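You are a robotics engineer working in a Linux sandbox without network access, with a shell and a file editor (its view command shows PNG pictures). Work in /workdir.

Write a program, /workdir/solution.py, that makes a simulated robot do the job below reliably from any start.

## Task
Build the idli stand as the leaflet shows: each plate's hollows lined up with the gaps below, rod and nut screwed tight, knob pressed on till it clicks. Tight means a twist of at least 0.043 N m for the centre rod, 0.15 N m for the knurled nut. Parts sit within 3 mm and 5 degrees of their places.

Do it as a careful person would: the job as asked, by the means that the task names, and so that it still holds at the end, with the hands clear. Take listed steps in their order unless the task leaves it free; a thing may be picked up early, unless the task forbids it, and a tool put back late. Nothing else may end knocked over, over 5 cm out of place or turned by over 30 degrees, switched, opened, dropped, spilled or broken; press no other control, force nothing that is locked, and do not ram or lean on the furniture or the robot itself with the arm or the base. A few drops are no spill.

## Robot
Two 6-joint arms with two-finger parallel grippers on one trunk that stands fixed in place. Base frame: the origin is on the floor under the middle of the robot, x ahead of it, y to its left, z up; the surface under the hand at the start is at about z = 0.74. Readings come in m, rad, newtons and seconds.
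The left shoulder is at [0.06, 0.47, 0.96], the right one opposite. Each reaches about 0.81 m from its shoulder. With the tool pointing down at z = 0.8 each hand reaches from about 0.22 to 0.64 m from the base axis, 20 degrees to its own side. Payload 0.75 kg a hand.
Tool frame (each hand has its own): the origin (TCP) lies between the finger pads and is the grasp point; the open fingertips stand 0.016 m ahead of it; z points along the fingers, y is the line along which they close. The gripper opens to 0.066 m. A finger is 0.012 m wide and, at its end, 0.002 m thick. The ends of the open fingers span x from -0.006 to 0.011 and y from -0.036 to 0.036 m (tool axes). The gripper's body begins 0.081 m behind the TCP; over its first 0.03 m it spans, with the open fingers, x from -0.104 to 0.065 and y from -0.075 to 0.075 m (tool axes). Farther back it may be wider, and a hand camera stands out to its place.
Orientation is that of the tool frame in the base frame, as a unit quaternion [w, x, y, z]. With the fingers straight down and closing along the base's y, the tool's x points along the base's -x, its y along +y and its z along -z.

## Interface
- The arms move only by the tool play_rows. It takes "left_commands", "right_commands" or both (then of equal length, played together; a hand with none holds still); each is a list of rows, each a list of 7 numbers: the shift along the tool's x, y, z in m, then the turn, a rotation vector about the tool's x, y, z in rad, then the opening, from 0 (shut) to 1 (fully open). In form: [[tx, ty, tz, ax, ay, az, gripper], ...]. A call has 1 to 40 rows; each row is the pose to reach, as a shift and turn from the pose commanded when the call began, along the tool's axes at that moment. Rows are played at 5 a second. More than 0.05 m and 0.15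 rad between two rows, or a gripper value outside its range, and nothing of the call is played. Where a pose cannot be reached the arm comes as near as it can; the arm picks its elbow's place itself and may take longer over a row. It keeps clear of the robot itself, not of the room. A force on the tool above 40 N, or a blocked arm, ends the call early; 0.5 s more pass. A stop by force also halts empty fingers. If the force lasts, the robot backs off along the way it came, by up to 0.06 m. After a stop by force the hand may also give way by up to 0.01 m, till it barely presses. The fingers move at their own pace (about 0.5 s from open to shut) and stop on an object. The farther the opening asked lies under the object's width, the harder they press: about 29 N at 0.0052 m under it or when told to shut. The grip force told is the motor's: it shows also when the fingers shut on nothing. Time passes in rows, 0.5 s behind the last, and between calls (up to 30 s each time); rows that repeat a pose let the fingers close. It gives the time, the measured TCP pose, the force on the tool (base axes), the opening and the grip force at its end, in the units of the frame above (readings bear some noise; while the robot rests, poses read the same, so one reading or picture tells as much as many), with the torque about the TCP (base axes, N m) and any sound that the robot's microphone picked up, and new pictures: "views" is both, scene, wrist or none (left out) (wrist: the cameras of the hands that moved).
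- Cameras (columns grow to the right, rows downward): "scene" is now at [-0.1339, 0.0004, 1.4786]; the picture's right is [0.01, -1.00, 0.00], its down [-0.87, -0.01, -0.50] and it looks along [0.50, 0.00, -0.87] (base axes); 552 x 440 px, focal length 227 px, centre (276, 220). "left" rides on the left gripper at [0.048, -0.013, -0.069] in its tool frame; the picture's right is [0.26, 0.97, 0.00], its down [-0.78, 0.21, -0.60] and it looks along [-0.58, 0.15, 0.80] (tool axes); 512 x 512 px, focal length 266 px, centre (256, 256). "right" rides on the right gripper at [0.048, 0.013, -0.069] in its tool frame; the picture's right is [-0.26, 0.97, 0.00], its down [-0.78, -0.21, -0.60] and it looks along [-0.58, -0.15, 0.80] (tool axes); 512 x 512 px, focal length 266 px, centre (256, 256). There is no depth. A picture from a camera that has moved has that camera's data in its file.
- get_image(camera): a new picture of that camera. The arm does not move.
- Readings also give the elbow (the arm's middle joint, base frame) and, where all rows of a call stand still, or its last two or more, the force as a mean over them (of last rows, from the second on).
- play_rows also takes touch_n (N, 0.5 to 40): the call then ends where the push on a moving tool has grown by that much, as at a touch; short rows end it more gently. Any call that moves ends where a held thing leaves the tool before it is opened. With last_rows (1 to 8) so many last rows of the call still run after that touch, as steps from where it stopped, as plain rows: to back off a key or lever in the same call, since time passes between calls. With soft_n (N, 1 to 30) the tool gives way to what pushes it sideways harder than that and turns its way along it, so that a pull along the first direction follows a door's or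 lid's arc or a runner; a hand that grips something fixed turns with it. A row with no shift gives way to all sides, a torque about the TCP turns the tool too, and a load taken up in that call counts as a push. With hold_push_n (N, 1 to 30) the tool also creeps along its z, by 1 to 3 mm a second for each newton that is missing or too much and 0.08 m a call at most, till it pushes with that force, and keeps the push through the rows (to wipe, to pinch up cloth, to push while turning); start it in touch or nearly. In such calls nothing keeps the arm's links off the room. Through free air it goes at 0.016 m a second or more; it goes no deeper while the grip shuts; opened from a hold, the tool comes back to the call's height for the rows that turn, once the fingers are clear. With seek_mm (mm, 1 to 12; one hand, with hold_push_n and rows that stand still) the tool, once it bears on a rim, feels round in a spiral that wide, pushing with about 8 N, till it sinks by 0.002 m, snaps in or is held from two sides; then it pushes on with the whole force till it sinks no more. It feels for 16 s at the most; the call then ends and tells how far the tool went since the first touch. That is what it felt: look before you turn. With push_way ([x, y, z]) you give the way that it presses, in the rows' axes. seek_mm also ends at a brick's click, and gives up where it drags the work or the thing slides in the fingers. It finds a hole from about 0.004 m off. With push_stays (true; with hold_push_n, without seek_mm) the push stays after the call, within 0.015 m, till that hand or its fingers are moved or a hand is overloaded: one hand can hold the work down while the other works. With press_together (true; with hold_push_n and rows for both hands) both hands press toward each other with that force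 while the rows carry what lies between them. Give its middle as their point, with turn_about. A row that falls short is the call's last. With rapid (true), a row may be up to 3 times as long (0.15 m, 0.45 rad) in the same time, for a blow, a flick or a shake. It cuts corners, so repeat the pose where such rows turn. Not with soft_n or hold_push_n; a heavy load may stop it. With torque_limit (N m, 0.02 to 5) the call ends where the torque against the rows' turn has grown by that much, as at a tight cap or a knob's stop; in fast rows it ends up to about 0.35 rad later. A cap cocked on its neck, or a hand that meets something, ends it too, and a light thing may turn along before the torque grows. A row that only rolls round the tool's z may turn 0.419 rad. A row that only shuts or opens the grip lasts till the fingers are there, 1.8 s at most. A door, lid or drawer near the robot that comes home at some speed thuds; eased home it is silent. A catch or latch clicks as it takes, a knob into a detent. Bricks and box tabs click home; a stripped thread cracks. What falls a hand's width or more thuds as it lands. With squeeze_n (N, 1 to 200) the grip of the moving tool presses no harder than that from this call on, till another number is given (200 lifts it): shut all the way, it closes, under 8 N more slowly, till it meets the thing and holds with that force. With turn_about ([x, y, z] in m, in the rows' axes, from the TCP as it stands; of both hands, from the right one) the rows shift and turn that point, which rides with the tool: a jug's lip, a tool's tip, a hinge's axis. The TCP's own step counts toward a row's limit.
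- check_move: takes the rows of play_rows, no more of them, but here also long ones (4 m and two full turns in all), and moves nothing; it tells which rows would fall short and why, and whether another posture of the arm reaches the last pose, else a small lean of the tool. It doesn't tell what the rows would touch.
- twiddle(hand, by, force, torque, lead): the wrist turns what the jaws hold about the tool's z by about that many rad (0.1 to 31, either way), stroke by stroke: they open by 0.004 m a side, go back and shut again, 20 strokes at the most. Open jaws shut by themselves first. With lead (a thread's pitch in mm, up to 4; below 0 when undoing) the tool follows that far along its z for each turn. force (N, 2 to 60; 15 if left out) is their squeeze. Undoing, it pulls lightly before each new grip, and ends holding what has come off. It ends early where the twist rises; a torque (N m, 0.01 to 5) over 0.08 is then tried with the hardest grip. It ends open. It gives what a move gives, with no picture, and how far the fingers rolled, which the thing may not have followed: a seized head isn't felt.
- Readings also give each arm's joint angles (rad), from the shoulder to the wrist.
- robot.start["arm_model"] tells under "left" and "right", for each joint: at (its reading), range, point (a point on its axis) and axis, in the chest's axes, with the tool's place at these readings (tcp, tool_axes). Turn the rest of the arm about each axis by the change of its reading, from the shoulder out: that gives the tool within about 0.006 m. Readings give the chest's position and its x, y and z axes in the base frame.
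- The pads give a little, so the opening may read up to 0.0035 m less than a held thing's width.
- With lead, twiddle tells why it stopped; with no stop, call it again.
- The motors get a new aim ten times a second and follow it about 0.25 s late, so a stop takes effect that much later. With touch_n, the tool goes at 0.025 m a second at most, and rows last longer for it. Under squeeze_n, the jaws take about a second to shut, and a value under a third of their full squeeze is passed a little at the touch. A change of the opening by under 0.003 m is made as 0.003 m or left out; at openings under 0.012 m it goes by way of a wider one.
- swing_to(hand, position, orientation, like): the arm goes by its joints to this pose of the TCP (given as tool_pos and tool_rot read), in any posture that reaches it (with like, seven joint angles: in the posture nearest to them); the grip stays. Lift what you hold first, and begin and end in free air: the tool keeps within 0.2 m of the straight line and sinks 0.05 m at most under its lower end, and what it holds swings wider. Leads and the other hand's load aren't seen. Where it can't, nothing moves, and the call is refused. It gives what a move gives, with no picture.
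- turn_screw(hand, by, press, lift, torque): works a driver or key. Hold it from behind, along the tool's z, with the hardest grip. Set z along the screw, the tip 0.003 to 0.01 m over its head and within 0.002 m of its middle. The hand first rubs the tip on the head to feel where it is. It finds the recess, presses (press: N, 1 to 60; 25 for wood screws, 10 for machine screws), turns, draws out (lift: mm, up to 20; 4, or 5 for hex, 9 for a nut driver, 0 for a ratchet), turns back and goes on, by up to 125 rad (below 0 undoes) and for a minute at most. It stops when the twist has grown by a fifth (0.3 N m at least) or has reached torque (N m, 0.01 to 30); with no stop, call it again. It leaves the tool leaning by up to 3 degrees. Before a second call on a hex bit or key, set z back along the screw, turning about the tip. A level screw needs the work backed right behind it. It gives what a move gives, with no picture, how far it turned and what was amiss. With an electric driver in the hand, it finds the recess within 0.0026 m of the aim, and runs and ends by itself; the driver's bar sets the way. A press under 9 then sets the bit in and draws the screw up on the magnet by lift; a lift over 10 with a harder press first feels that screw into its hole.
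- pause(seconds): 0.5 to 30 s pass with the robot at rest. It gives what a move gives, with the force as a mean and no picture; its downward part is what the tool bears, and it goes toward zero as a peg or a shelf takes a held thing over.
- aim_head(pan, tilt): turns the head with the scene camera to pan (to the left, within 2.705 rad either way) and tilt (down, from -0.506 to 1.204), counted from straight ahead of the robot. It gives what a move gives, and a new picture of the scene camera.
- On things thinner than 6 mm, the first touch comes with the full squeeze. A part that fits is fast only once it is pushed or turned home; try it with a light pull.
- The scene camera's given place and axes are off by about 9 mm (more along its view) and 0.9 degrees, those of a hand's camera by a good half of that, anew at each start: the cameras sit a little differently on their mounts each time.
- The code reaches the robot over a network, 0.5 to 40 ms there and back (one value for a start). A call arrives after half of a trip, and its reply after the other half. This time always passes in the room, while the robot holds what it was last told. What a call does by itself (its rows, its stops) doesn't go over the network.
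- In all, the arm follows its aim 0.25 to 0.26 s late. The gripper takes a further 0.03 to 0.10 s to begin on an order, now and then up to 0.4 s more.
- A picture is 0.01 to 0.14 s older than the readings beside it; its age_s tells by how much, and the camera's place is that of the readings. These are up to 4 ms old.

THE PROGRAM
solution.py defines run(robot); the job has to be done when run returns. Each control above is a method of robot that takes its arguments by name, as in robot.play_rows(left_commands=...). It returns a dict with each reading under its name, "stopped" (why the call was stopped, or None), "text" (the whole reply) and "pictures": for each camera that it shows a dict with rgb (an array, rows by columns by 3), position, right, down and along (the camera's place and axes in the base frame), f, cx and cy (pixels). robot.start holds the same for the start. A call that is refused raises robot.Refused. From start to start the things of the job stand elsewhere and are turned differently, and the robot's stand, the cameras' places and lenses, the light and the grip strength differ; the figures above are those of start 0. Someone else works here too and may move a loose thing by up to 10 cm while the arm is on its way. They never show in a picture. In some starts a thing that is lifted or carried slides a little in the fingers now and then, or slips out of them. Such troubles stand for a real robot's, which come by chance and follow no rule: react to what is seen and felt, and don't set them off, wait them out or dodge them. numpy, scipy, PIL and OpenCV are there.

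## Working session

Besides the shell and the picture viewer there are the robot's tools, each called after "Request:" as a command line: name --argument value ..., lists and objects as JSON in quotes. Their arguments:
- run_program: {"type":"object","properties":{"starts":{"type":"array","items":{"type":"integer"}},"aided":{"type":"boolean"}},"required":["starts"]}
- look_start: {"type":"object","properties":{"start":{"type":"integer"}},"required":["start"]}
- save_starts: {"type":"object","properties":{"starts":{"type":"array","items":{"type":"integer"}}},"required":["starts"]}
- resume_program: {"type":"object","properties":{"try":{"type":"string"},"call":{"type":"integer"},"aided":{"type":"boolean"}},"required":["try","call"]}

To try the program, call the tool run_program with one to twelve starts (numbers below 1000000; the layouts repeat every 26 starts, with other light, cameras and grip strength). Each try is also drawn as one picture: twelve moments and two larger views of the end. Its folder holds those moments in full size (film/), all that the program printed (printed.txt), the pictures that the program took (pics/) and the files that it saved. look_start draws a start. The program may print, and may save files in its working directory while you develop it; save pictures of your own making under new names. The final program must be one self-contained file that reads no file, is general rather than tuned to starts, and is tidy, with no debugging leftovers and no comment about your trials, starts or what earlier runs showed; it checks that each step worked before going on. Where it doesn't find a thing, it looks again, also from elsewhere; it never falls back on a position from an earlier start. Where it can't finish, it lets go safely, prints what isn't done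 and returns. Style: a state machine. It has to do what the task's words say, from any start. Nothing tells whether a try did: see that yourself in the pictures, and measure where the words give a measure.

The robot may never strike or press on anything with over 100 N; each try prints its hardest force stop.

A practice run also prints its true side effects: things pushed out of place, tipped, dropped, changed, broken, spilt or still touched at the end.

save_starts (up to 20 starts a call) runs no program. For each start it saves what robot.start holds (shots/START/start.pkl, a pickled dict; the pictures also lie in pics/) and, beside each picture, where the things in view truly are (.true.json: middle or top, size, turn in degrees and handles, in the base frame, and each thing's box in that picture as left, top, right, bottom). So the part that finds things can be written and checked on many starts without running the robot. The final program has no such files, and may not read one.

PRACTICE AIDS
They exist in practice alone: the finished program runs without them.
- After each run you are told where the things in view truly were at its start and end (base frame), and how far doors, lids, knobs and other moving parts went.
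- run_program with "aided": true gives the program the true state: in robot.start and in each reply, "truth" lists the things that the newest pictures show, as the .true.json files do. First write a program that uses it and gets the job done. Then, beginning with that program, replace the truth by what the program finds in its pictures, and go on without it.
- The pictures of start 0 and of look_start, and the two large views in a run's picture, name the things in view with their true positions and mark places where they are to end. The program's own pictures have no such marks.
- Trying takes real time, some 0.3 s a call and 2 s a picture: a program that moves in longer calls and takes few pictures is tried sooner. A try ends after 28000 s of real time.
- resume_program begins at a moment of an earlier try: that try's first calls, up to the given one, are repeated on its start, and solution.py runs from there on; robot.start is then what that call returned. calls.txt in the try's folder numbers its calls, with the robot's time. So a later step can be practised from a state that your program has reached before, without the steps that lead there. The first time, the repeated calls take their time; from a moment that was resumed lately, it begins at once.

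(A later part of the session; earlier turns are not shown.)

```bash
cd /workdir && wc -l src/*.py && ls runs | tail -20
```

```text
   19 src/00_head.py
  125 src/10_kin.py
   59 src/15_view.py
  246 src/20_arm.py
  139 src/30_calib.py
  181 src/35_parts.py
  132 src/37_fit.py
  113 src/38_find.py
   89 src/40_route.py
  285 src/45_plan.py
  168 src/50_hands.py
  481 src/60_job.py
 2037 total
038_start3
038_start4
038_start6
038_start7
038_start8
038_start9
039_start11
040_start11
041_start11
042_start11
043_start11
044_start11
045_start1
045_start16
045_start19
045_start20
045_start3
045_start7
045_start8
045_start9
```

```bash
cd /workdir && cat src/00_head.py src/10_kin.py src/15_view.py src/20_arm.py
```

```text
"""Builds the idli stand of the leaflet with two soft-jointed arms."""
import contextlib
import copy
import itertools
from dataclasses import dataclass
from enum import Enum, auto

import cv2
import numpy as np
from scipy import ndimage
from scipy.optimize import least_squares
from scipy.spatial.transform import Rotation

MM = 1e-3
DEG = np.pi / 180
UP = np.array([0.0, 0.0, 1.0])
SIDES = ("left", "right")


# ---------------------------------------------------------------- geometry

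def unit(v):
    return v / (np.linalg.norm(v, axis=-1, keepdims=True) + 1e-12)


def wrap(angle, period=2 * np.pi):
    return (angle + period / 2) % period - period / 2


def rot_y(a):
    c, s = np.cos(a), np.sin(a)
    return np.array([[c, 0, s], [0, 1, 0], [-s, 0, c]])


def rot_z(a):
    c, s = np.cos(a), np.sin(a)
    return np.array([[c, -s, 0], [s, c, 0], [0, 0, 1]])


def rot_of(vector):
    return cv2.Rodrigues(np.asarray(vector, float))[0]


def vector_of(rot):
    return Rotation.from_matrix(rot).as_rotvec()


def angle_between(a, b):
    return float(np.arccos(np.clip(unit(a) @ unit(b), -1, 1)))


def turn_onto(a, b):
    """The smallest rotation that takes direction a to direction b."""
    return rot_of(unit(np.cross(a, b)) * angle_between(a, b))


def heading(angle):
    return np.array([np.cos(angle), np.sin(angle), 0.0])


def bearing(v):
    return float(np.arctan2(v[1], v[0]))


def flat(v):
    """Length of the level part of v."""
    return np.hypot(v[..., 0], v[..., 1])


def at_height(p, z):
    return np.array([p[0], p[1], z])


def tool_rot(yaw, tilt=0.0, roll=0.0):
    """Fingers down, then tipped by tilt so that they point toward yaw."""
    return rot_z(yaw) @ rot_y(np.pi - tilt) @ rot_z(roll)


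# -------------------------------------------------------------- kinematics

SHOULDER = {"left": np.array([0.06, 0.47, 0.96]), "right": np.array([0.06, -0.47, 0.96])}
JOINT_SIGN = {"left": np.array([-1.0, 1, 1, -1, 1, -1]), "right": np.ones(6)}
UPPER_ARM = np.array([0.05955, 0.0, 0.3])
FOREARM, HAND = 0.3, 0.1997
JOINT_MIN = np.array([-2.9, -1.7, 0.45, -2.6, 0.22, -2.9])   # clear of stops and singularities
JOINT_MAX = np.array([2.9, 1.16, 2.9, 2.6, 2.1, 2.9])


def chain(side, q):
    """Tool position and rotation, and a point and the axis of every joint."""
    a = q * JOINT_SIGN[side]
    base = rot_z(a[0])
    upper = base @ rot_y(a[1])
    fore = upper @ rot_y(a[2])
    rolled = fore @ rot_z(a[3])
    rot = rolled @ rot_y(a[4]) @ rot_z(a[5])
    shoulder = SHOULDER[side]
    elbow = shoulder + upper @ UPPER_ARM
    wrist = elbow + fore[:, 2] * FOREARM
    points = np.array([shoulder, shoulder, elbow, wrist, wrist, wrist])
    axes = np.array([UP, base[:, 1], base[:, 1], fore[:, 2], rolled[:, 1], rot[:, 2]])
    return wrist + rot[:, 2] * HAND, rot, points, axes * JOINT_SIGN[side][:, None]


def forward(side, q):
    return chain(side, q)[:2]


def jacobian(side, q, point=np.zeros(3)):
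    """Motion of a point of the tool, and the tool's turn, per joint."""
    pos, rot, points, axes = chain(side, q)
    return np.vstack([np.cross(axes, pos + rot @ point - points).T, axes.T])


def inverse(side, pos, rot):
    """Joint angles with the elbow up and the wrist bent down; None if out of reach."""
    wrist = pos - rot[:, 2] * HAND - SHOULDER[side]
    upper, crank = np.linalg.norm(UPPER_ARM), np.arctan2(UPPER_ARM[0], UPPER_ARM[2])
    cosine = (wrist @ wrist - upper ** 2 - FOREARM ** 2) / (2 * upper * FOREARM)
    if abs(cosine) > 1:
        return None
    bend = np.arccos(cosine)
    lean = np.arctan2(flat(wrist), wrist[2]) - np.arctan2(FOREARM * np.sin(bend), upper + FOREARM * cosine)
    m = (rot_z(bearing(wrist)) @ rot_y(lean + bend)).T @ rot
    q = [bearing(wrist), lean - crank, bend + crank, np.arctan2(m[1, 2], m[0, 2]),
         np.arccos(np.clip(m[2, 2], -1, 1)), np.arctan2(m[2, 1], -m[2, 0])]
    return np.array(q) * JOINT_SIGN[side]


def shoulder_load(side, q):
    """Torque of the arm's own weight about the shoulder, N m."""
    pos, _, points, _ = chain(side, q)
    out = heading(q[0] * JOINT_SIGN[side][0])
    return float((np.array([points[2], points[4], pos]) - points[0]) @ out @ [8.1, 8.1, 3.3])


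def joint_slack(side, q):
    """How far each joint sags under its command, and half the band that friction leaves it."""
    load = shoulder_load(side, q)
    sag = np.array([0, 1.0 + 2.4 * load, 9.0, 0, 1.5, 0]) * 1e-3
    band = np.array([2.2, 4.5 + 1.25 * abs(load), 7.0, 2.5, 3.2, 2.5]) * 1e-3
    return sag, band


# ---------------------------------------------------------------- pictures

def camera_axes(picture):
    u, _, v = np.linalg.svd([picture["right"], picture["down"], picture["along"]])
    return u @ v


def sample(image, pixels):
    """The image's values at these pixel positions."""
    pixels = np.asarray(pixels, np.float32) - 0.5
    grid = pixels.reshape(-1, pixels.shape[-2], 2)
    values = cv2.remap(image, grid[..., 0], grid[..., 1], cv2.INTER_LINEAR, borderMode=cv2.BORDER_REPLICATE)
    return values.reshape(pixels.shape[:-1] + image.shape[2:])


def rising_edges(image, pixels, normals, reach):
    """Along each normal, the offset and the slope of the steepest rise."""
    steps = np.arange(-reach - 1, reach + 1.01, 0.5)
    values = sample(image, pixels[:, None] + normals[:, None] * steps[:, None])
    slopes = values[:, 2:] - values[:, :-2]
    best = slopes[:, 1:-1].argmax(1) + 1
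    before, peak, after = (slopes[np.arange(len(best)), best + k] for k in (-1, 0, 1))
    fraction = np.clip((before - after) / (2 * (before - 2 * peak + after) - 1e-9), -1, 1)
    return steps[best + 1] + 0.5 * fraction, peak


class View:
    """A picture and the pose of its camera."""

    def __init__(self, picture, pos, axes):
        self.rgb = picture["rgb"]
        self.f, self.centre = picture["f"], np.array([picture["cx"], picture["cy"]])
        self.pos, self.axes, self.up = pos, axes, UP
        self.arm = self.q = self.hidden = None
        self.maps = {}
        self.toll = 0.25                     # what an edge costs where the part doesn't stand out by its colour

    def project(self, points):
        local = (points - self.pos) @ self.axes.T
        return self.centre + self.f * local[..., :2] / np.maximum(local[..., 2:], 1e-3)

    def shows(self, points, margin=3):
        pixels = self.project(points)
        return np.all((pixels > margin) & (pixels < 2 * self.centre - margin), axis=-1)

    def colours(self):
        """The picture without its camera's colour cast."""
        return (self.rgb * self.arm.gains).astype(np.float32)

    def rays(self, pixels):
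        level = (np.asarray(pixels) - self.centre) / self.f
        return level @ self.axes[:2] + self.axes[2]

    def at_level(self, pixels, z):
        """Where the rays through these pixels meet the height z."""
        rays = self.rays(pixels)
        return self.pos + rays * (z - self.pos[2]) / np.minimum(rays[..., 2:], -1e-3)


# -------------------------------------------------------------------- arms

FULL_OPENING = 0.066
JOINT_STIFFNESS = np.array([43, 265, 227, 10.4, 37, 10.4])     # N m per rad
PLATFORM_FRONT, PLATFORM_TOP = 0.192, 0.840  # of the robot's own base, with the margin that it keeps
GRIP = np.array([0.0035, 0.0, 0.011])        # the spot between the fingertips that holds things
FINGER_BODY = ((0.003, 0.002, 0.011, 0.005), (0.001, 0.004, -0.002, 0.009),
               (-0.003, 0.009, -0.022, 0.017), (-0.006, 0.016, -0.05, 0.027))
HAND_BODY = np.array([[x, y, -0.098, 0.022] for x in (-0.02, 0.007) for y in (-0.058, -0.029, 0, 0.029, 0.058)]
                     + [[-0.088, y, -0.113, 0.023] for y in (-0.008, 0.008)]
                     + [[-0.062, 0, -0.134, 0.025], [0, 0, -0.125, 0.042], [0, 0, -0.16, 0.042], [0, 0, -HAND, 0.045]])


class Trouble(Exception):
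    """A step did not go as planned."""


class Arm:
    """One arm, moved in true poses: it makes up for joint offsets, sag and friction."""

    def __init__(self, robot, side):
        self.robot, self.side = robot, side
        self.offsets = np.zeros(6)           # true joint angles less the readings
        self.base_error = np.zeros(6)        # the shoulder's shift and turn, base frame
        self.mount_error = np.zeros(6)       # the camera's shift and turn, tool frame
        self.opening = FULL_OPENING
        self.trim = np.zeros((2, 6))         # learnt corrections to both edges of the friction band
        self.way = np.zeros(6)               # the edge that each joint is on, from -1 to 1
        self.heard = ""                      # the sounds since this was last cleared
        self.drift = 0                       # calls since the command was last known exactly
        self.note(robot.start)
        self.aim = self.q.copy()
        self.command = forward(side, self.q)
        camera = robot.start["pictures"][side]
        pos, rot = self.command
        self.mount = rot.T @ (camera["position"] - pos), camera_axes(camera) @ rot
        self.body = np.vstack([[0.051, self.mount[0][1], -0.082, 0.02], HAND_BODY])
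        self.gains = np.ones(3)              # these undo the camera's colour cast

    def note(self, reply):
        """Take in the readings of a reply."""
        side = self.side
        self.reply = reply
        q = np.delete(np.array(reply[side + "_joint angles"]), 2)
        pos, rot = forward(side, q)
        w, x, y, z = reply[side + "_tool_rot"]
        turn = vector_of(Rotation.from_quat([x, y, z, w]).as_matrix() @ rot.T)
        weight = np.r_[[1 / 0.1e-3] * 3, [1 / 0.8e-3] * 3, [1 / 0.8e-3] * 6]
        rows = np.vstack([jacobian(side, q), np.eye(6)]) * weight[:, None]
        miss = np.r_[reply[side + "_tool_pos"] - pos, turn, np.zeros(6)] * weight
        self.q = q + np.linalg.lstsq(rows, miss, rcond=None)[0]
        self.pos, self.rot = self.pose_at(self.q)
        self.gap = reply[side + "_finger_gap"]
        shoulder = jacobian(side, self.q)[:, 1]
        force = reply.get(side + "_mean force", reply[side + "_wrist_force"])
        self.push = shoulder @ np.r_[force, reply[side + "_ft_torque"]] / shoulder[2]
        self.heard += str(reply.get("heard", ""))
        return reply

    def links_at(self, q):
        """At these readings: the true places of the elbow, the wrist and the tool, and the tool's rotation."""
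        pos, rot, points, _ = chain(self.side, q + self.offsets)
        tilt, shoulder = rot_of(self.base_error[3:]), SHOULDER[self.side]
        return (np.array([points[2], points[4], pos]) - shoulder) @ tilt.T + shoulder + self.base_error[:3], tilt @ rot

    def pose_at(self, q):
        places, rot = self.links_at(q)
        return places[2], rot

    def joints_for(self, pos, rot):
        """The readings at which the tool truly has this pose; None if out of reach."""
        tilt, shoulder = rot_of(self.base_error[3:]), SHOULDER[self.side]
        q = inverse(self.side, (pos - shoulder - self.base_error[:3]) @ tilt + shoulder, tilt.T @ rot)
        if q is None:
            return None
        q = q - self.offsets
        return q if np.all(q > JOINT_MIN) and np.all(q < JOINT_MAX) and self.platform_room(q, pos) > 0 else None

    def platform_room(self, q, pos):
        """How far the hand, with the tool at about pos and as the robot reckons it, keeps off the robot's base."""
        if pos[0] > PLATFORM_FRONT + 0.27 or pos[2] > PLATFORM_TOP + 0.12:
            return 1.0
        pos, rot = forward(self.side, q)
        beyond = np.maximum(pos + self.body[:, :3] @ rot.T - [PLATFORM_FRONT, np.inf, PLATFORM_TOP], 0)
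        return float((np.linalg.norm(beyond, axis=1) - self.body[:, 3]).min())

    def point(self, local):
        """Where a point that rides with the tool is now."""
        return self.pos + self.rot @ local

    def sync(self):
        """Make the command a known one again, where the arm stands."""
        sag, _ = joint_slack(self.side, self.q)
        q = self.q - sag
        pos, rot = forward(self.side, q)
        x, y, z, w = Rotation.from_matrix(rot).as_quat()
        with contextlib.suppress(self.robot.Refused):
            self.note(self.robot.swing_to(hand=self.side, position=pos.tolist(), orientation=[w, x, y, z],
                                          like=np.insert(q, 2, 0).tolist()))
            self.command, self.drift = (pos, rot), 0
        self.aim, self.way[:], self.trim[:] = self.q.copy(), 0, 0

    def send(self, poses, **options):
        """Play commanded poses as rows, split where they are too long."""
        steps = [self.command]
        for pos, rot in poses:
            p0, r0 = steps[-1]
            shift, turn = np.linalg.norm(pos - p0), vector_of(r0.T @ rot)
            most = 0.41 if shift + flat(turn) < 1e-6 else 0.14
            count = int(max(shift / 0.047, np.linalg.norm(turn) / most)) + 1
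            steps += [(p0 + (pos - p0) * t, r0 @ rot_of(turn * t)) for t in np.arange(1, count) / count] + [(pos, rot)]
        for first in range(1, len(steps), 40):
            pos, rot = self.command
            rows = [[*(rot.T @ (p - pos)).tolist(), *vector_of(rot.T @ r).tolist(),
                     float(np.clip(self.opening / FULL_OPENING, 0, 1))] for p, r in steps[first:first + 40]]
            reply = self.note(self.robot.play_rows(**{self.side + "_commands": rows}, **options))
            self.command, self.drift = steps[first:first + 40][-1], self.drift + 1
            if reply["stopped"]:
                self.command = forward(self.side, self.q)
                self.sync()
                if "torque grew" in reply["text"]:
                    break
                raise Trouble("the %s arm was stopped: %s" % (self.side, reply["stopped"]))
        return reply

    def command_for(self, q, force=0.0):
        """The command under which the arm has these readings and presses down with this force."""
        sag, band = joint_slack(self.side, q)
        trim = (self.trim[0] * (1 - self.way) + self.trim[1] * (1 + self.way)) / 2
        lean = jacobian(self.side, q + self.offsets)[2] * -force / JOINT_STIFFNESS
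        return forward(self.side, q - sag + band * self.way + trim + lean)

    def follow(self, path, hold=1, force=0.0, **options):
        """Go through these joint readings, one a row."""
        poses = []
        for q in path:
            self.way = np.clip(self.way + (q - self.aim) / 0.6e-3, -1, 1)
            self.aim = q
            poses.append(self.command_for(q, force))
        return self.send(poses + poses[-1:] * hold, **options)

    def learn(self, gain=0.7):
        """After a move through free air: correct the band's edges by what the joints fell short."""
        if np.abs(self.aim - self.q).max() > 0.15:
            self.sync()
            raise Trouble("the %s arm fell short" % self.side)
        miss = gain * np.clip(self.aim - self.q, -0.015, 0.015)
        self.trim[0] += miss * (self.way < -0.99)
        self.trim[1] += miss * (self.way > 0.99)
        self.aim = self.q.copy()

    def joint_path(self, start, goal, step=0.028):
        """Rows of a move that is straight in the joints."""
        poses = [forward(self.side, start + (goal - start) * t) for t in np.linspace(0, 1, 9)]
        shift = max(np.linalg.norm(a[0] - b[0]) for a, b in zip(poses, poses[1:]))
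        turn = max(np.linalg.norm(vector_of(a[1].T @ b[1])) for a, b in zip(poses, poses[1:]))
        count = int(8 * max(shift / step, turn / (3.4 * step), np.abs(goal - start).max() / (40 * step))) + 1
        return [start + (goal - start) * (k + 1) / count for k in range(count)]

    def line_path(self, start, pos, rot, step=0.02):
        """Rows of a straight move of the tool; None if it leaves the reach."""
        p0, r0 = self.pose_at(start)
        turn = vector_of(r0.T @ rot)
        count = int(max(np.linalg.norm(pos - p0) / step, np.linalg.norm(turn) / (4 * step))) + 1
        path = [start]
        for t in np.arange(1, count + 1) / count:
            q = self.joints_for(p0 + (pos - p0) * t, r0 @ rot_of(turn * t))
                return None
            path.append(q)
        return path[1:]

    def line(self, pos, rot, step=0.02, hold=1, free=True, **options):
        path = self.line_path(self.aim, pos, rot, step)
        if path is None:
            raise Trouble("a straight move is out of reach")
        reply = self.follow(path, hold, **options)
        if free:
            self.learn()
        return reply

    def settle(self, pos, rot, within=(0.6 * MM, 0.6 * MM, 1.0 * MM), point=np.zeros(3), tries=8):
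        """Bring the tool, and this point of it above all, onto a pose by small steps that spare reversals."""
        within, pos = np.asarray(within), pos + rot @ point
        for _ in range(tries):
            miss = pos - self.point(point)
            if np.all(np.abs(miss) < within):
                break
            weight = np.r_[2 / within, [1 / (0.5 * DEG)] * 3]
            rows = jacobian(self.side, self.q + self.offsets, point) * weight[:, None]
            wanted = np.r_[miss, vector_of(rot @ self.rot.T)] * weight
            ease = np.full(6, 10e-3)
            band = joint_slack(self.side, self.q)[1]
            for _ in range(3):
                step = np.linalg.lstsq(np.vstack([rows, np.diag(1 / ease)]), np.r_[wanted, np.zeros(6)], rcond=None)[0]
                ease = np.where(step * self.way < 0, np.minimum(ease, 2e-5 / band), ease)
            moving = np.abs(step) > 0.5e-3
            turned = moving & (np.sign(step) != self.way)
            self.way = np.where(moving, np.sign(step), self.way)
            self.trim[(self.way > 0).astype(int), range(6)] -= 0.1 * band * self.way * turned
            self.aim = self.q + step * moving
            self.follow([self.aim])
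            self.learn()
        return pos - self.point(point)

    def grip(self, opening, rows=3, **options):
        self.opening = opening
        return self.send([self.command] * rows, **options)

    def bear_down(self, force, q):
        """Stay at these readings and press down on what the tool holds or touches."""
        sag, band = joint_slack(self.side, q)
        lean = jacobian(self.side, q + self.offsets)[:3].T @ (-force * UP) / JOINT_STIFFNESS
        lean[1] += band[1] * (force > 0)
        self.way[:], self.aim = 0, q.copy()
        return self.send([forward(self.side, q - sag + self.trim.mean(0) * [0, 1, 1, 0, 0, 0] + lean)] * 2)

    @property
    def rolled(self):
        """How far the wrist is rolled; more screws in."""
        return self.q[5] * JOINT_SIGN[self.side][5]

    def roll(self, angle, step=0.4, **options):
        pos, rot = self.command
        count = int(abs(angle) / step) + 1
        reply = self.send([(pos, rot @ rot_z(angle * (k + 1) / count)) for k in range(count)], **options)
        self.aim = np.r_[self.aim[:5], self.q[5]]
        return reply

    def camera_at(self, q):
        pos, rot = self.pose_at(q)
        place, axes = self.camera_in_tool()
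        return pos + rot @ place, axes @ rot.T

    def camera_in_tool(self):
        return self.mount[0] + self.mount_error[:3], rot_of(self.mount_error[3:]) @ self.mount[1]

    def look(self):
        """Hold still and take a picture."""
        picture = self.send([self.command], views="wrist")["pictures"][self.side]
        view = View(picture, *self.camera_at(self.q))
        view.arm, view.q = self, self.q.copy()
        view.hidden = finger_mask(view, self.gap)
        return view
```

```bash
cd /workdir && cat src/30_calib.py src/35_parts.py
```

```text
# ------------------------------------------------------------- calibration

TABLE_Z, BOARD_Z = 0.740, 0.752
FELT_HALF = np.array([0.1655, 0.4255])
FELT_COLOUR = np.array([50.0, 76.0, 57.0])
PARKED = np.array([-0.15, -0.6, 2.0, 0.0, 1.5, 0.0])
SURVEY = np.array([[-0.57, 0.21, 1.34, 0.73, 1.83, 0.60], [0.37, 0.50, 0.75, 0.53, 1.93, 0.50],
                   [0.83, 0.23, 1.24, -0.06, 1.26, 2.20], [0.67, -0.07, 1.80, 0.50, 1.59, 1.00],
                   [0.82, 0.22, 1.35, -0.60, 1.18, -1.00], [0.55, 0.47, 0.95, -0.69, 1.91, -1.67],
                   [0.03, 0.23, 1.24, -0.03, 1.19, -2.20], [0.27, 0.36, 1.11, -0.61, 1.65, -0.92]])


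def greenness(rgb):
    return (rgb[..., 1] - rgb[..., 0]) / (rgb[..., 1] + rgb[..., 0] + 10)


def colour_gains(views, board):
    """Factors that give the felt its true colour in the pictures of one camera."""
    grid = np.mgrid[-0.8:0.81:0.05, -0.9:0.91:0.025].reshape(2, -1).T * FELT_HALF
    points = at_height(board, BOARD_Z) + grid @ rot_z(board[2]).T[:2]
    colours = np.vstack([sample(view.rgb, view.project(points))[view.shows(points)] for view in views]).astype(float)
    colours = colours[colours.sum(1) > 0.5 * np.median(colours.sum(1))]
    green = greenness(colours)
    return FELT_COLOUR / np.median(colours[green > np.median(green)], axis=0)


def felt_edges(rgb):
    """Pixels where the green felt ends on wood."""
    smooth = cv2.GaussianBlur(rgb, (0, 0), 0.8)
    green = greenness(smooth)
    mask = cv2.morphologyEx((green > 0.02).astype(np.uint8), cv2.MORPH_OPEN, np.ones((3, 3), np.uint8))
    outlines = [c[:, 0] for c in cv2.findContours(mask, cv2.RETR_EXTERNAL, cv2.CHAIN_APPROX_NONE)[0] if len(c) > 60]
    if not outlines:
        return np.zeros((0, 2))
    pixels = np.concatenate(outlines)[::4] + 0.5
    soft = cv2.GaussianBlur(green, (0, 0), 1.5)
    normals = -unit(sample(np.dstack(np.gradient(soft)[::-1]), pixels))
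    across = pixels[:, None] + normals[:, None] * np.arange(-4, 5)[:, None]
    shade = sample(green, across)
    good = ((shade[:, 0] > 0.06) & (shade[:, -1] < -0.06) & (sample(smooth.sum(2), across).min(1) > 70)
            & (pixels.min(1) > 6) & np.all(pixels < np.array(rgb.shape[1::-1]) - 6, axis=1))
    offsets, _ = rising_edges(smooth[..., 0] - smooth[..., 1], pixels, normals, 2.5)
    return (pixels + normals * offsets[:, None])[good]


def felt_misses(view, pixels, board):
    """How far, in pixels, each point lies from the nearest of the felt's four edges."""
    rays, axes, middle = view.rays(pixels), rot_z(board[2]).T, at_height(board, BOARD_Z)
    planes = np.array([np.cross(middle + sign * FELT_HALF[k] * axes[k] - view.pos, axes[1 - k])
                       for k in (0, 1) for sign in (-1, 1)])
    misses = rays @ planes.T * view.f / flat(planes @ view.axes.T)
    return misses[np.arange(len(rays)), np.abs(misses).argmin(1)]


def find_board(view):
    """The board's rough place (x, y, turn) in the scene picture; None if it doesn't show."""
    smooth = cv2.GaussianBlur(view.rgb.astype(np.float32), (0, 0), 0.8)
    mask = (greenness(smooth) > 0.08) & (smooth[..., 1] > 1.08 * smooth[..., 2])
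    points = view.at_level(np.argwhere(ndimage.binary_opening(mask))[:, ::-1] + 0.5, BOARD_Z)
    points = points[(np.abs(points[:, 0] - 0.5) < 0.35) & (np.abs(points[:, 1]) < 0.7)]
    if len(points) < 500:
        return None
    return np.r_[np.percentile(points[:, :2], [1, 99], axis=0).mean(0), 0.0]


FINGER_TIP = np.array([[-1.7, 33, 16], [9.3, 35, 16]]) * MM    # two corners of an open finger
FINGER_BACK = np.array([[-0.39, 0.115, -1], [0.2, 0.46, -1]])  # the ways its edges run from them


def hand_view(view):
    """The same camera, placed in the tool frame."""
    local = copy.copy(view)
    local.pos, local.axes = view.arm.camera_in_tool()
    local.up, local.toll = view.arm.pose_at(view.q)[1].T @ UP, 0.0
    return local


def finger_mask(view, gap=FULL_OPENING):
    """The pixels that the fingers cover."""
    mask = np.zeros(view.rgb.shape[:2], np.uint8)
    for side in (-1, 1):
        corners = (np.vstack([FINGER_TIP, FINGER_TIP + FINGER_BACK * 0.092]) - [0, (FULL_OPENING - gap) / 2, 0]) * [1, side, 1]
        cv2.fillConvexPoly(mask, cv2.convexHull(hand_view(view).project(corners).astype(np.int32)), 1)
    return ndimage.binary_dilation(mask, iterations=5)


def finger_outline(views):
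    """Points on the open fingers' edges, where these pictures show them, and the edges' normals."""
    steps = [(np.array([1, 0, 0]), t) for t in (2, 3.5, 5, 6.5)] + [(FINGER_BACK[0], t) for t in (6, 12, 18, 24)]
    points, ahead = (np.array([(FINGER_TIP[0] + way * (t + more) * MM) * [1, side, 1]
                               for side in (-1, 1) for way, t in steps]) for more in (0, 1))
    view = hand_view(views[0])
    pixels = view.project(points)
    normals = unit(view.project(ahead) - pixels)[:, ::-1] * [1, -1]
    inner = view.project(points * [0, 1, 0] + [0.004, 0, 0.006])
    normals *= np.sign(((pixels - inner) * normals).sum(1))[:, None]
    mean = np.mean([v.rgb.sum(2) for v in views], axis=0).astype(np.float32)
    offsets, _ = rising_edges(cv2.GaussianBlur(mean, (0, 0), 1), pixels, normals, 14)
    return points, pixels + normals * offsets[:, None], normals


def calibrate(views, board):
    """Fit joint offsets, shoulders, camera mounts and the board's place to the felt's edges and the fingers.

    Returns the board's place and the usual miss in pixels.
    """
    own = {view.arm: [v for v in views if v.arm is view.arm] for view in views}
    for arm in own:
        arm.gains = colour_gains(own[arm], board)
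    edges = [felt_edges(view.colours()) for view in views]
    per_arm = [0.04] * 6 + [0.003] * 3 + [0.008, 0.008, 1e-6] + [0.008] * 3 + [0.01] * 3
    spread = np.array(per_arm * len(own) + [0.03, 0.03, 0.02])
    fingers = {}

    def misses(x):
        for arm, errors in zip(own, (x * spread)[:-3].reshape(-1, 3, 6)):
            arm.offsets, arm.base_error, arm.mount_error = errors
        result = [x]
        for view, pixels in zip(views, edges):
            view.pos, view.axes = view.arm.camera_at(view.q)
            result.append(felt_misses(view, pixels, board + (x * spread)[-3:]))
        for arm, (points, pixels, normals) in fingers.items():
            result.append(((hand_view(own[arm][0]).project(points) - pixels) * normals).sum(1))
        return np.concatenate(result)

    x = np.zeros(len(spread))
    for scale in (10, 3, None, 3, 0.7):
        if scale is None:
            fingers.update({arm: finger_outline(own[arm]) for arm in own})
        else:
            x = least_squares(misses, x, loss="cauchy", f_scale=scale, max_nfev=10).x
            miss = misses(x)
    for arm in own:
        arm.note(arm.reply)
    for view in views:
        view.hidden = finger_mask(view)
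    return board + (x * spread)[-3:], float(np.median(np.abs(miss)))


# ------------------------------------------------------------------- parts

def ring(count):
    """Level unit vectors, evenly spread."""
    angles = (np.arange(count) + 0.5) * 2 * np.pi / count
    return np.c_[np.cos(angles), np.sin(angles), np.zeros(count)]


def edge_rows(points, first, second, length, crease=True, hole=False):
    """Edge points, each with the normals of the two faces that meet there and the length it stands for."""
    rows = np.zeros((len(points), 12))
    rows[:, :3], rows[:, 3:6], rows[:, 6:9], rows[:, 9:] = points * MM, first, second, (length, crease, hole)
    return rows


def turned_edges(profile, sides=True):
    """The edges of a turned part; its profile (radius, z in mm) runs from the hole's top round to its bottom."""
    profile = np.array(profile, float)
    normals = unit(np.diff(profile, axis=0)[:, ::-1] * [-1, 1])
    normals = np.vstack([[-1, 0], normals, [-1, 0]])
    rows = []
    for k, (r, z) in enumerate(profile):
        face, other = (normals[k], normals[k + 1]) if k else (normals[1], normals[0])
        last = k == len(profile) - 1
        if r > 0 and (k == 0 or last or face[0] * other[1] - face[1] * other[0] < 0):
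            out = ring(int(8 * np.sqrt(r)))
            rows.append(edge_rows(out * r + UP * z, out * face[0] + UP * face[1], out * other[0] + UP * other[1],
                                  2 * np.pi * r / len(out), hole=k == 0 or last))
        if sides and not last and other[0] > 0.9 and k:
            out, half = ring(20), rot_z(np.pi / 20)
            for t in (0.2, 0.5, 0.8):
                r1, z1 = profile[k] + t * (profile[k + 1] - profile[k])
                rows.append(edge_rows(out * r1 * 1.005 + UP * z1, out @ half, out @ half.T,
                                      (z - profile[k + 1, 1]) / 3, crease=False))
    return np.vstack(rows)


def thrice(rows):
    """The same edges at every third of a turn."""
    return np.vstack([np.c_[(rows[:, :9].reshape(-1, 3) @ rot_z(a).T).reshape(-1, 9), rows[:, 9:]]
                      for a in np.arange(3) * 120 * DEG])


def rim_edges(radius, z, count, hole=False, length=None):
    """The rim of a face that looks up."""
    out = ring(count)
    return edge_rows(out * radius + UP * z, UP, -out if hole else out, length or 2 * np.pi * radius / count, hole=hole)


def plate_edges():
    """The rim, the hub, the hollows and the steam holes between them."""
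    holes = np.vstack([[0, 0, 0], ring(6) * 8]) + [-52, 0, -4.7]
    dots = [edge_rows(centre + ring(4) * 1.4, UP, -ring(4), 2.5, hole=True) for centre in holes]
    hollow = edge_rows(ring(26) * 26.5 + [40.5, 0, -4.5], UP, unit(UP - 0.02 * ring(26)), 6.4)
    return np.vstack([rim_edges(4.2, 5.6, 12, hole=True), rim_edges(11, 5.6, 20),
                      rim_edges(74, -3.4, 54, length=3.5), thrice(np.vstack(dots + [hollow]))])


def foot_edges():
    """The top edges of the hub and the legs."""
    leg = [edge_rows(np.array([[x, side * 10, -7.3] for x in range(20, 67, 5)]), UP, [0, side, 0], 5.0) for side in (-1, 1)]
    leg.append(edge_rows(np.array([[68, y, -7.3] for y in (-7.5, -2.5, 2.5, 7.5)]), UP, [1, 0, 0], 5.0))
    return np.vstack([rim_edges(3.9, 6, 12, hole=True), rim_edges(12.2, 6, 24), thrice(np.vstack(leg))])


def rod_edges():
    """The shaft and the collar."""
    shaft = [turned_edges([(0, z), (4, z), (4, z - 38), (0, z - 38)]) for z in (22, -16, -54, -92)]
    return np.vstack([rows[rows[:, 10] == 0] for rows in shaft] + [turned_edges([(0, -130), (9.5, -130), (9.5, -142), (0, -142)])])


@dataclass(frozen=True, eq=False)
class Kind:
    """A sort of part. Its origin is the middle of the cylinder that the fingers hold."""
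    name: str
    finish: str              # steel, brass, black or wood
    edges: np.ndarray
    radius: float            # of that cylinder
    below: float             # from the origin down to the face that seats on the stand
    above: float             # from the origin up to the top
    rest: float              # height of the origin over what the part stands on
    extent: float            # radius of the whole part
    period: float = 0.0      # turn after which it looks the same; 0 if round
    two_ways: bool = False   # fits either way up


FOOT = Kind("foot", "steel", foot_edges(), 12 * MM, 22 * MM, 6 * MM, 22 * MM, 70 * MM, 120 * DEG)
PLATE = Kind("plate", "steel", plate_edges(), 11 * MM, 7 * MM, 6 * MM, 18 * MM, 73 * MM, 120 * DEG)
ROD = Kind("rod", "steel", rod_edges(), 4 * MM, 150 * MM, 35 * MM, 150 * MM, 10 * MM)
COLLAR = Kind("collar", "steel", ROD.edges, 9.5 * MM, 6 * MM, 6 * MM, 6 * MM, 10 * MM)
SOCKET = Kind("socket", "wood", turned_edges([(9.7, 9), (18.1, 9), (18.1, -9), (0, -9)]),
              18 * MM, 9 * MM, 9 * MM, 9 * MM, 18 * MM)
SLEEVE = Kind("sleeve", "brass", turned_edges([(4.2, 7.4), (7.9, 7.4), (7.9, -7.4), (4.2, -7.4)]),
              8 * MM, 7.5 * MM, 7.5 * MM, 7.5 * MM, 8 * MM, two_ways=True)
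WASHER = Kind("washer", "steel", turned_edges([(4.5, 1), (11, 1), (11, -1), (4.5, -1)], False),
              11 * MM, 1 * MM, 1 * MM, 1 * MM, 11 * MM, two_ways=True)
NUT = Kind("nut", "steel", turned_edges([(4, 4.7), (14, 4.7), (14, -4), (8, -4), (8, -7.5), (4, -7.5)], False),
           14 * MM, 7.5 * MM, 4.5 * MM, 7.5 * MM, 14 * MM)
KNOB = Kind("knob", "black", turned_edges([(0, 7), (12, 7), (15, 4), (15, -4.5), (8.6, -6.5), (8.6, -20.5), (3, -20.5)]),
            15 * MM, 20.5 * MM, 6.5 * MM, 20.5 * MM, 15 * MM)


class Part:
    """One thing and its pose; the frame's z is its axis, its x points to a leg or a hollow."""

    def __init__(self, kind, pos, rot=None):
        self.kind, self.pos, self.rot = kind, np.array(pos, float), np.eye(3) if rot is None else rot
        self.score = self.match = 0.0        # how well it showed when last seen: in mm of edge, and out of 1

    @property
    def axis(self):
        return self.rot[:, 2]

    @property
    def yaw(self):
        return bearing(self.rot[:, 0])

    def spheres(self):
        """Spheres (x, y, z, radius) that fill the part, in its own frame."""
        if self.kind is PLATE:
            sheet = np.vstack([ring(24) * 0.063, ring(14) * 0.044, ring(8) * 0.024]) - 0.008 * UP
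            return np.vstack([np.c_[sheet, [0.012] * 46], [0, 0, -0.004, 0.012]])
        if self.kind is FOOT:
            legs = [[*(r * heading(a)[:2]), -0.015, 0.012] for r in (0.022, 0.035, 0.048, 0.06) for a in np.arange(3) * 120 * DEG]
            return np.array(legs + [[0, 0, -0.005, 0.013]])
        if self.kind is ROD:
            return np.array([[0, 0, z, 0.007] for z in np.linspace(-0.143, 0.03, 13)])
        return np.array([[0, 0, 0, self.kind.radius + 2 * MM]])

    def columns(self):
        """Upright cylinders (x, y, radius, top) that cover the part."""
        if self.kind is ROD and self.axis[2] > 0.9:
            return np.array([[*self.pos[:2], 0.006, self.pos[2] + ROD.above]])
        spheres = self.spheres()
        centres = self.pos + spheres[:, :3] @ self.rot.T
        rise = 0.3 if self.kind in (PLATE, FOOT) else 1.0
        tops = centres[:, 2] + spheres[:, 3] * np.r_[[rise] * (len(spheres) - 1), 0.9]
        return np.c_[centres[:, :2], spheres[:, 3], tops]


LEAFLET_TOP, PEG_TOP = 1.03, 0.764


class World:
    """The board and what lies about on it."""

    def __init__(self, board):
        self.board = board
        self.loose = []                      # parts that lie about
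        self.built = []                      # parts of the stand, from the foot up
        self.posts = np.zeros((0, 4))        # the leaflet, the pegs and the rod's socket, as columns
        self.front = 0.0                     # x of the table's front edge

    def inside(self, points):
        """How far these points lie within the board's edge."""
        local = (points[..., :2] - self.board[:2]) @ rot_z(self.board[2])[:2, :2]
        return (FELT_HALF + 4 * MM - np.abs(local)).min(-1)

    def floor(self, points):
        return np.where(self.inside(points) > 0, BOARD_Z, TABLE_Z)

    def resting(self, kind, place, rot):
        """Such a part at this place, let down till it touches the board or the table."""
        if kind.period:
            return Part(kind, at_height(place, self.floor(place) + kind.rest), rot)
        points = kind.edges[:, :3] @ rot.T + at_height(place, 0)
        return Part(kind, at_height(place, (self.floor(points) - points[:, 2]).max()), rot)

    def columns(self, ignore=()):
        return np.vstack([self.posts] + [p.columns() for p in self.loose + self.built if p not in ignore])

    def room(self, spheres, columns):
        """The least distance of these spheres from the table and the columns."""
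        centres, radii = spheres[:, :3], spheres[:, 3]
        board = np.hypot(np.minimum(self.inside(centres), 0), np.maximum(centres[:, 2] - BOARD_Z, 0))
        floor = np.minimum(board, centres[:, 2] - TABLE_Z)
        aside = np.maximum(flat(centres[:, None, :2] - columns[:, :2]) - columns[:, 2], 0)
        things = np.hypot(aside, np.maximum(centres[:, 2:] - columns[:, 3], 0)).min(1, initial=1.0)
        return float((np.minimum(floor, things) - radii).min())
```

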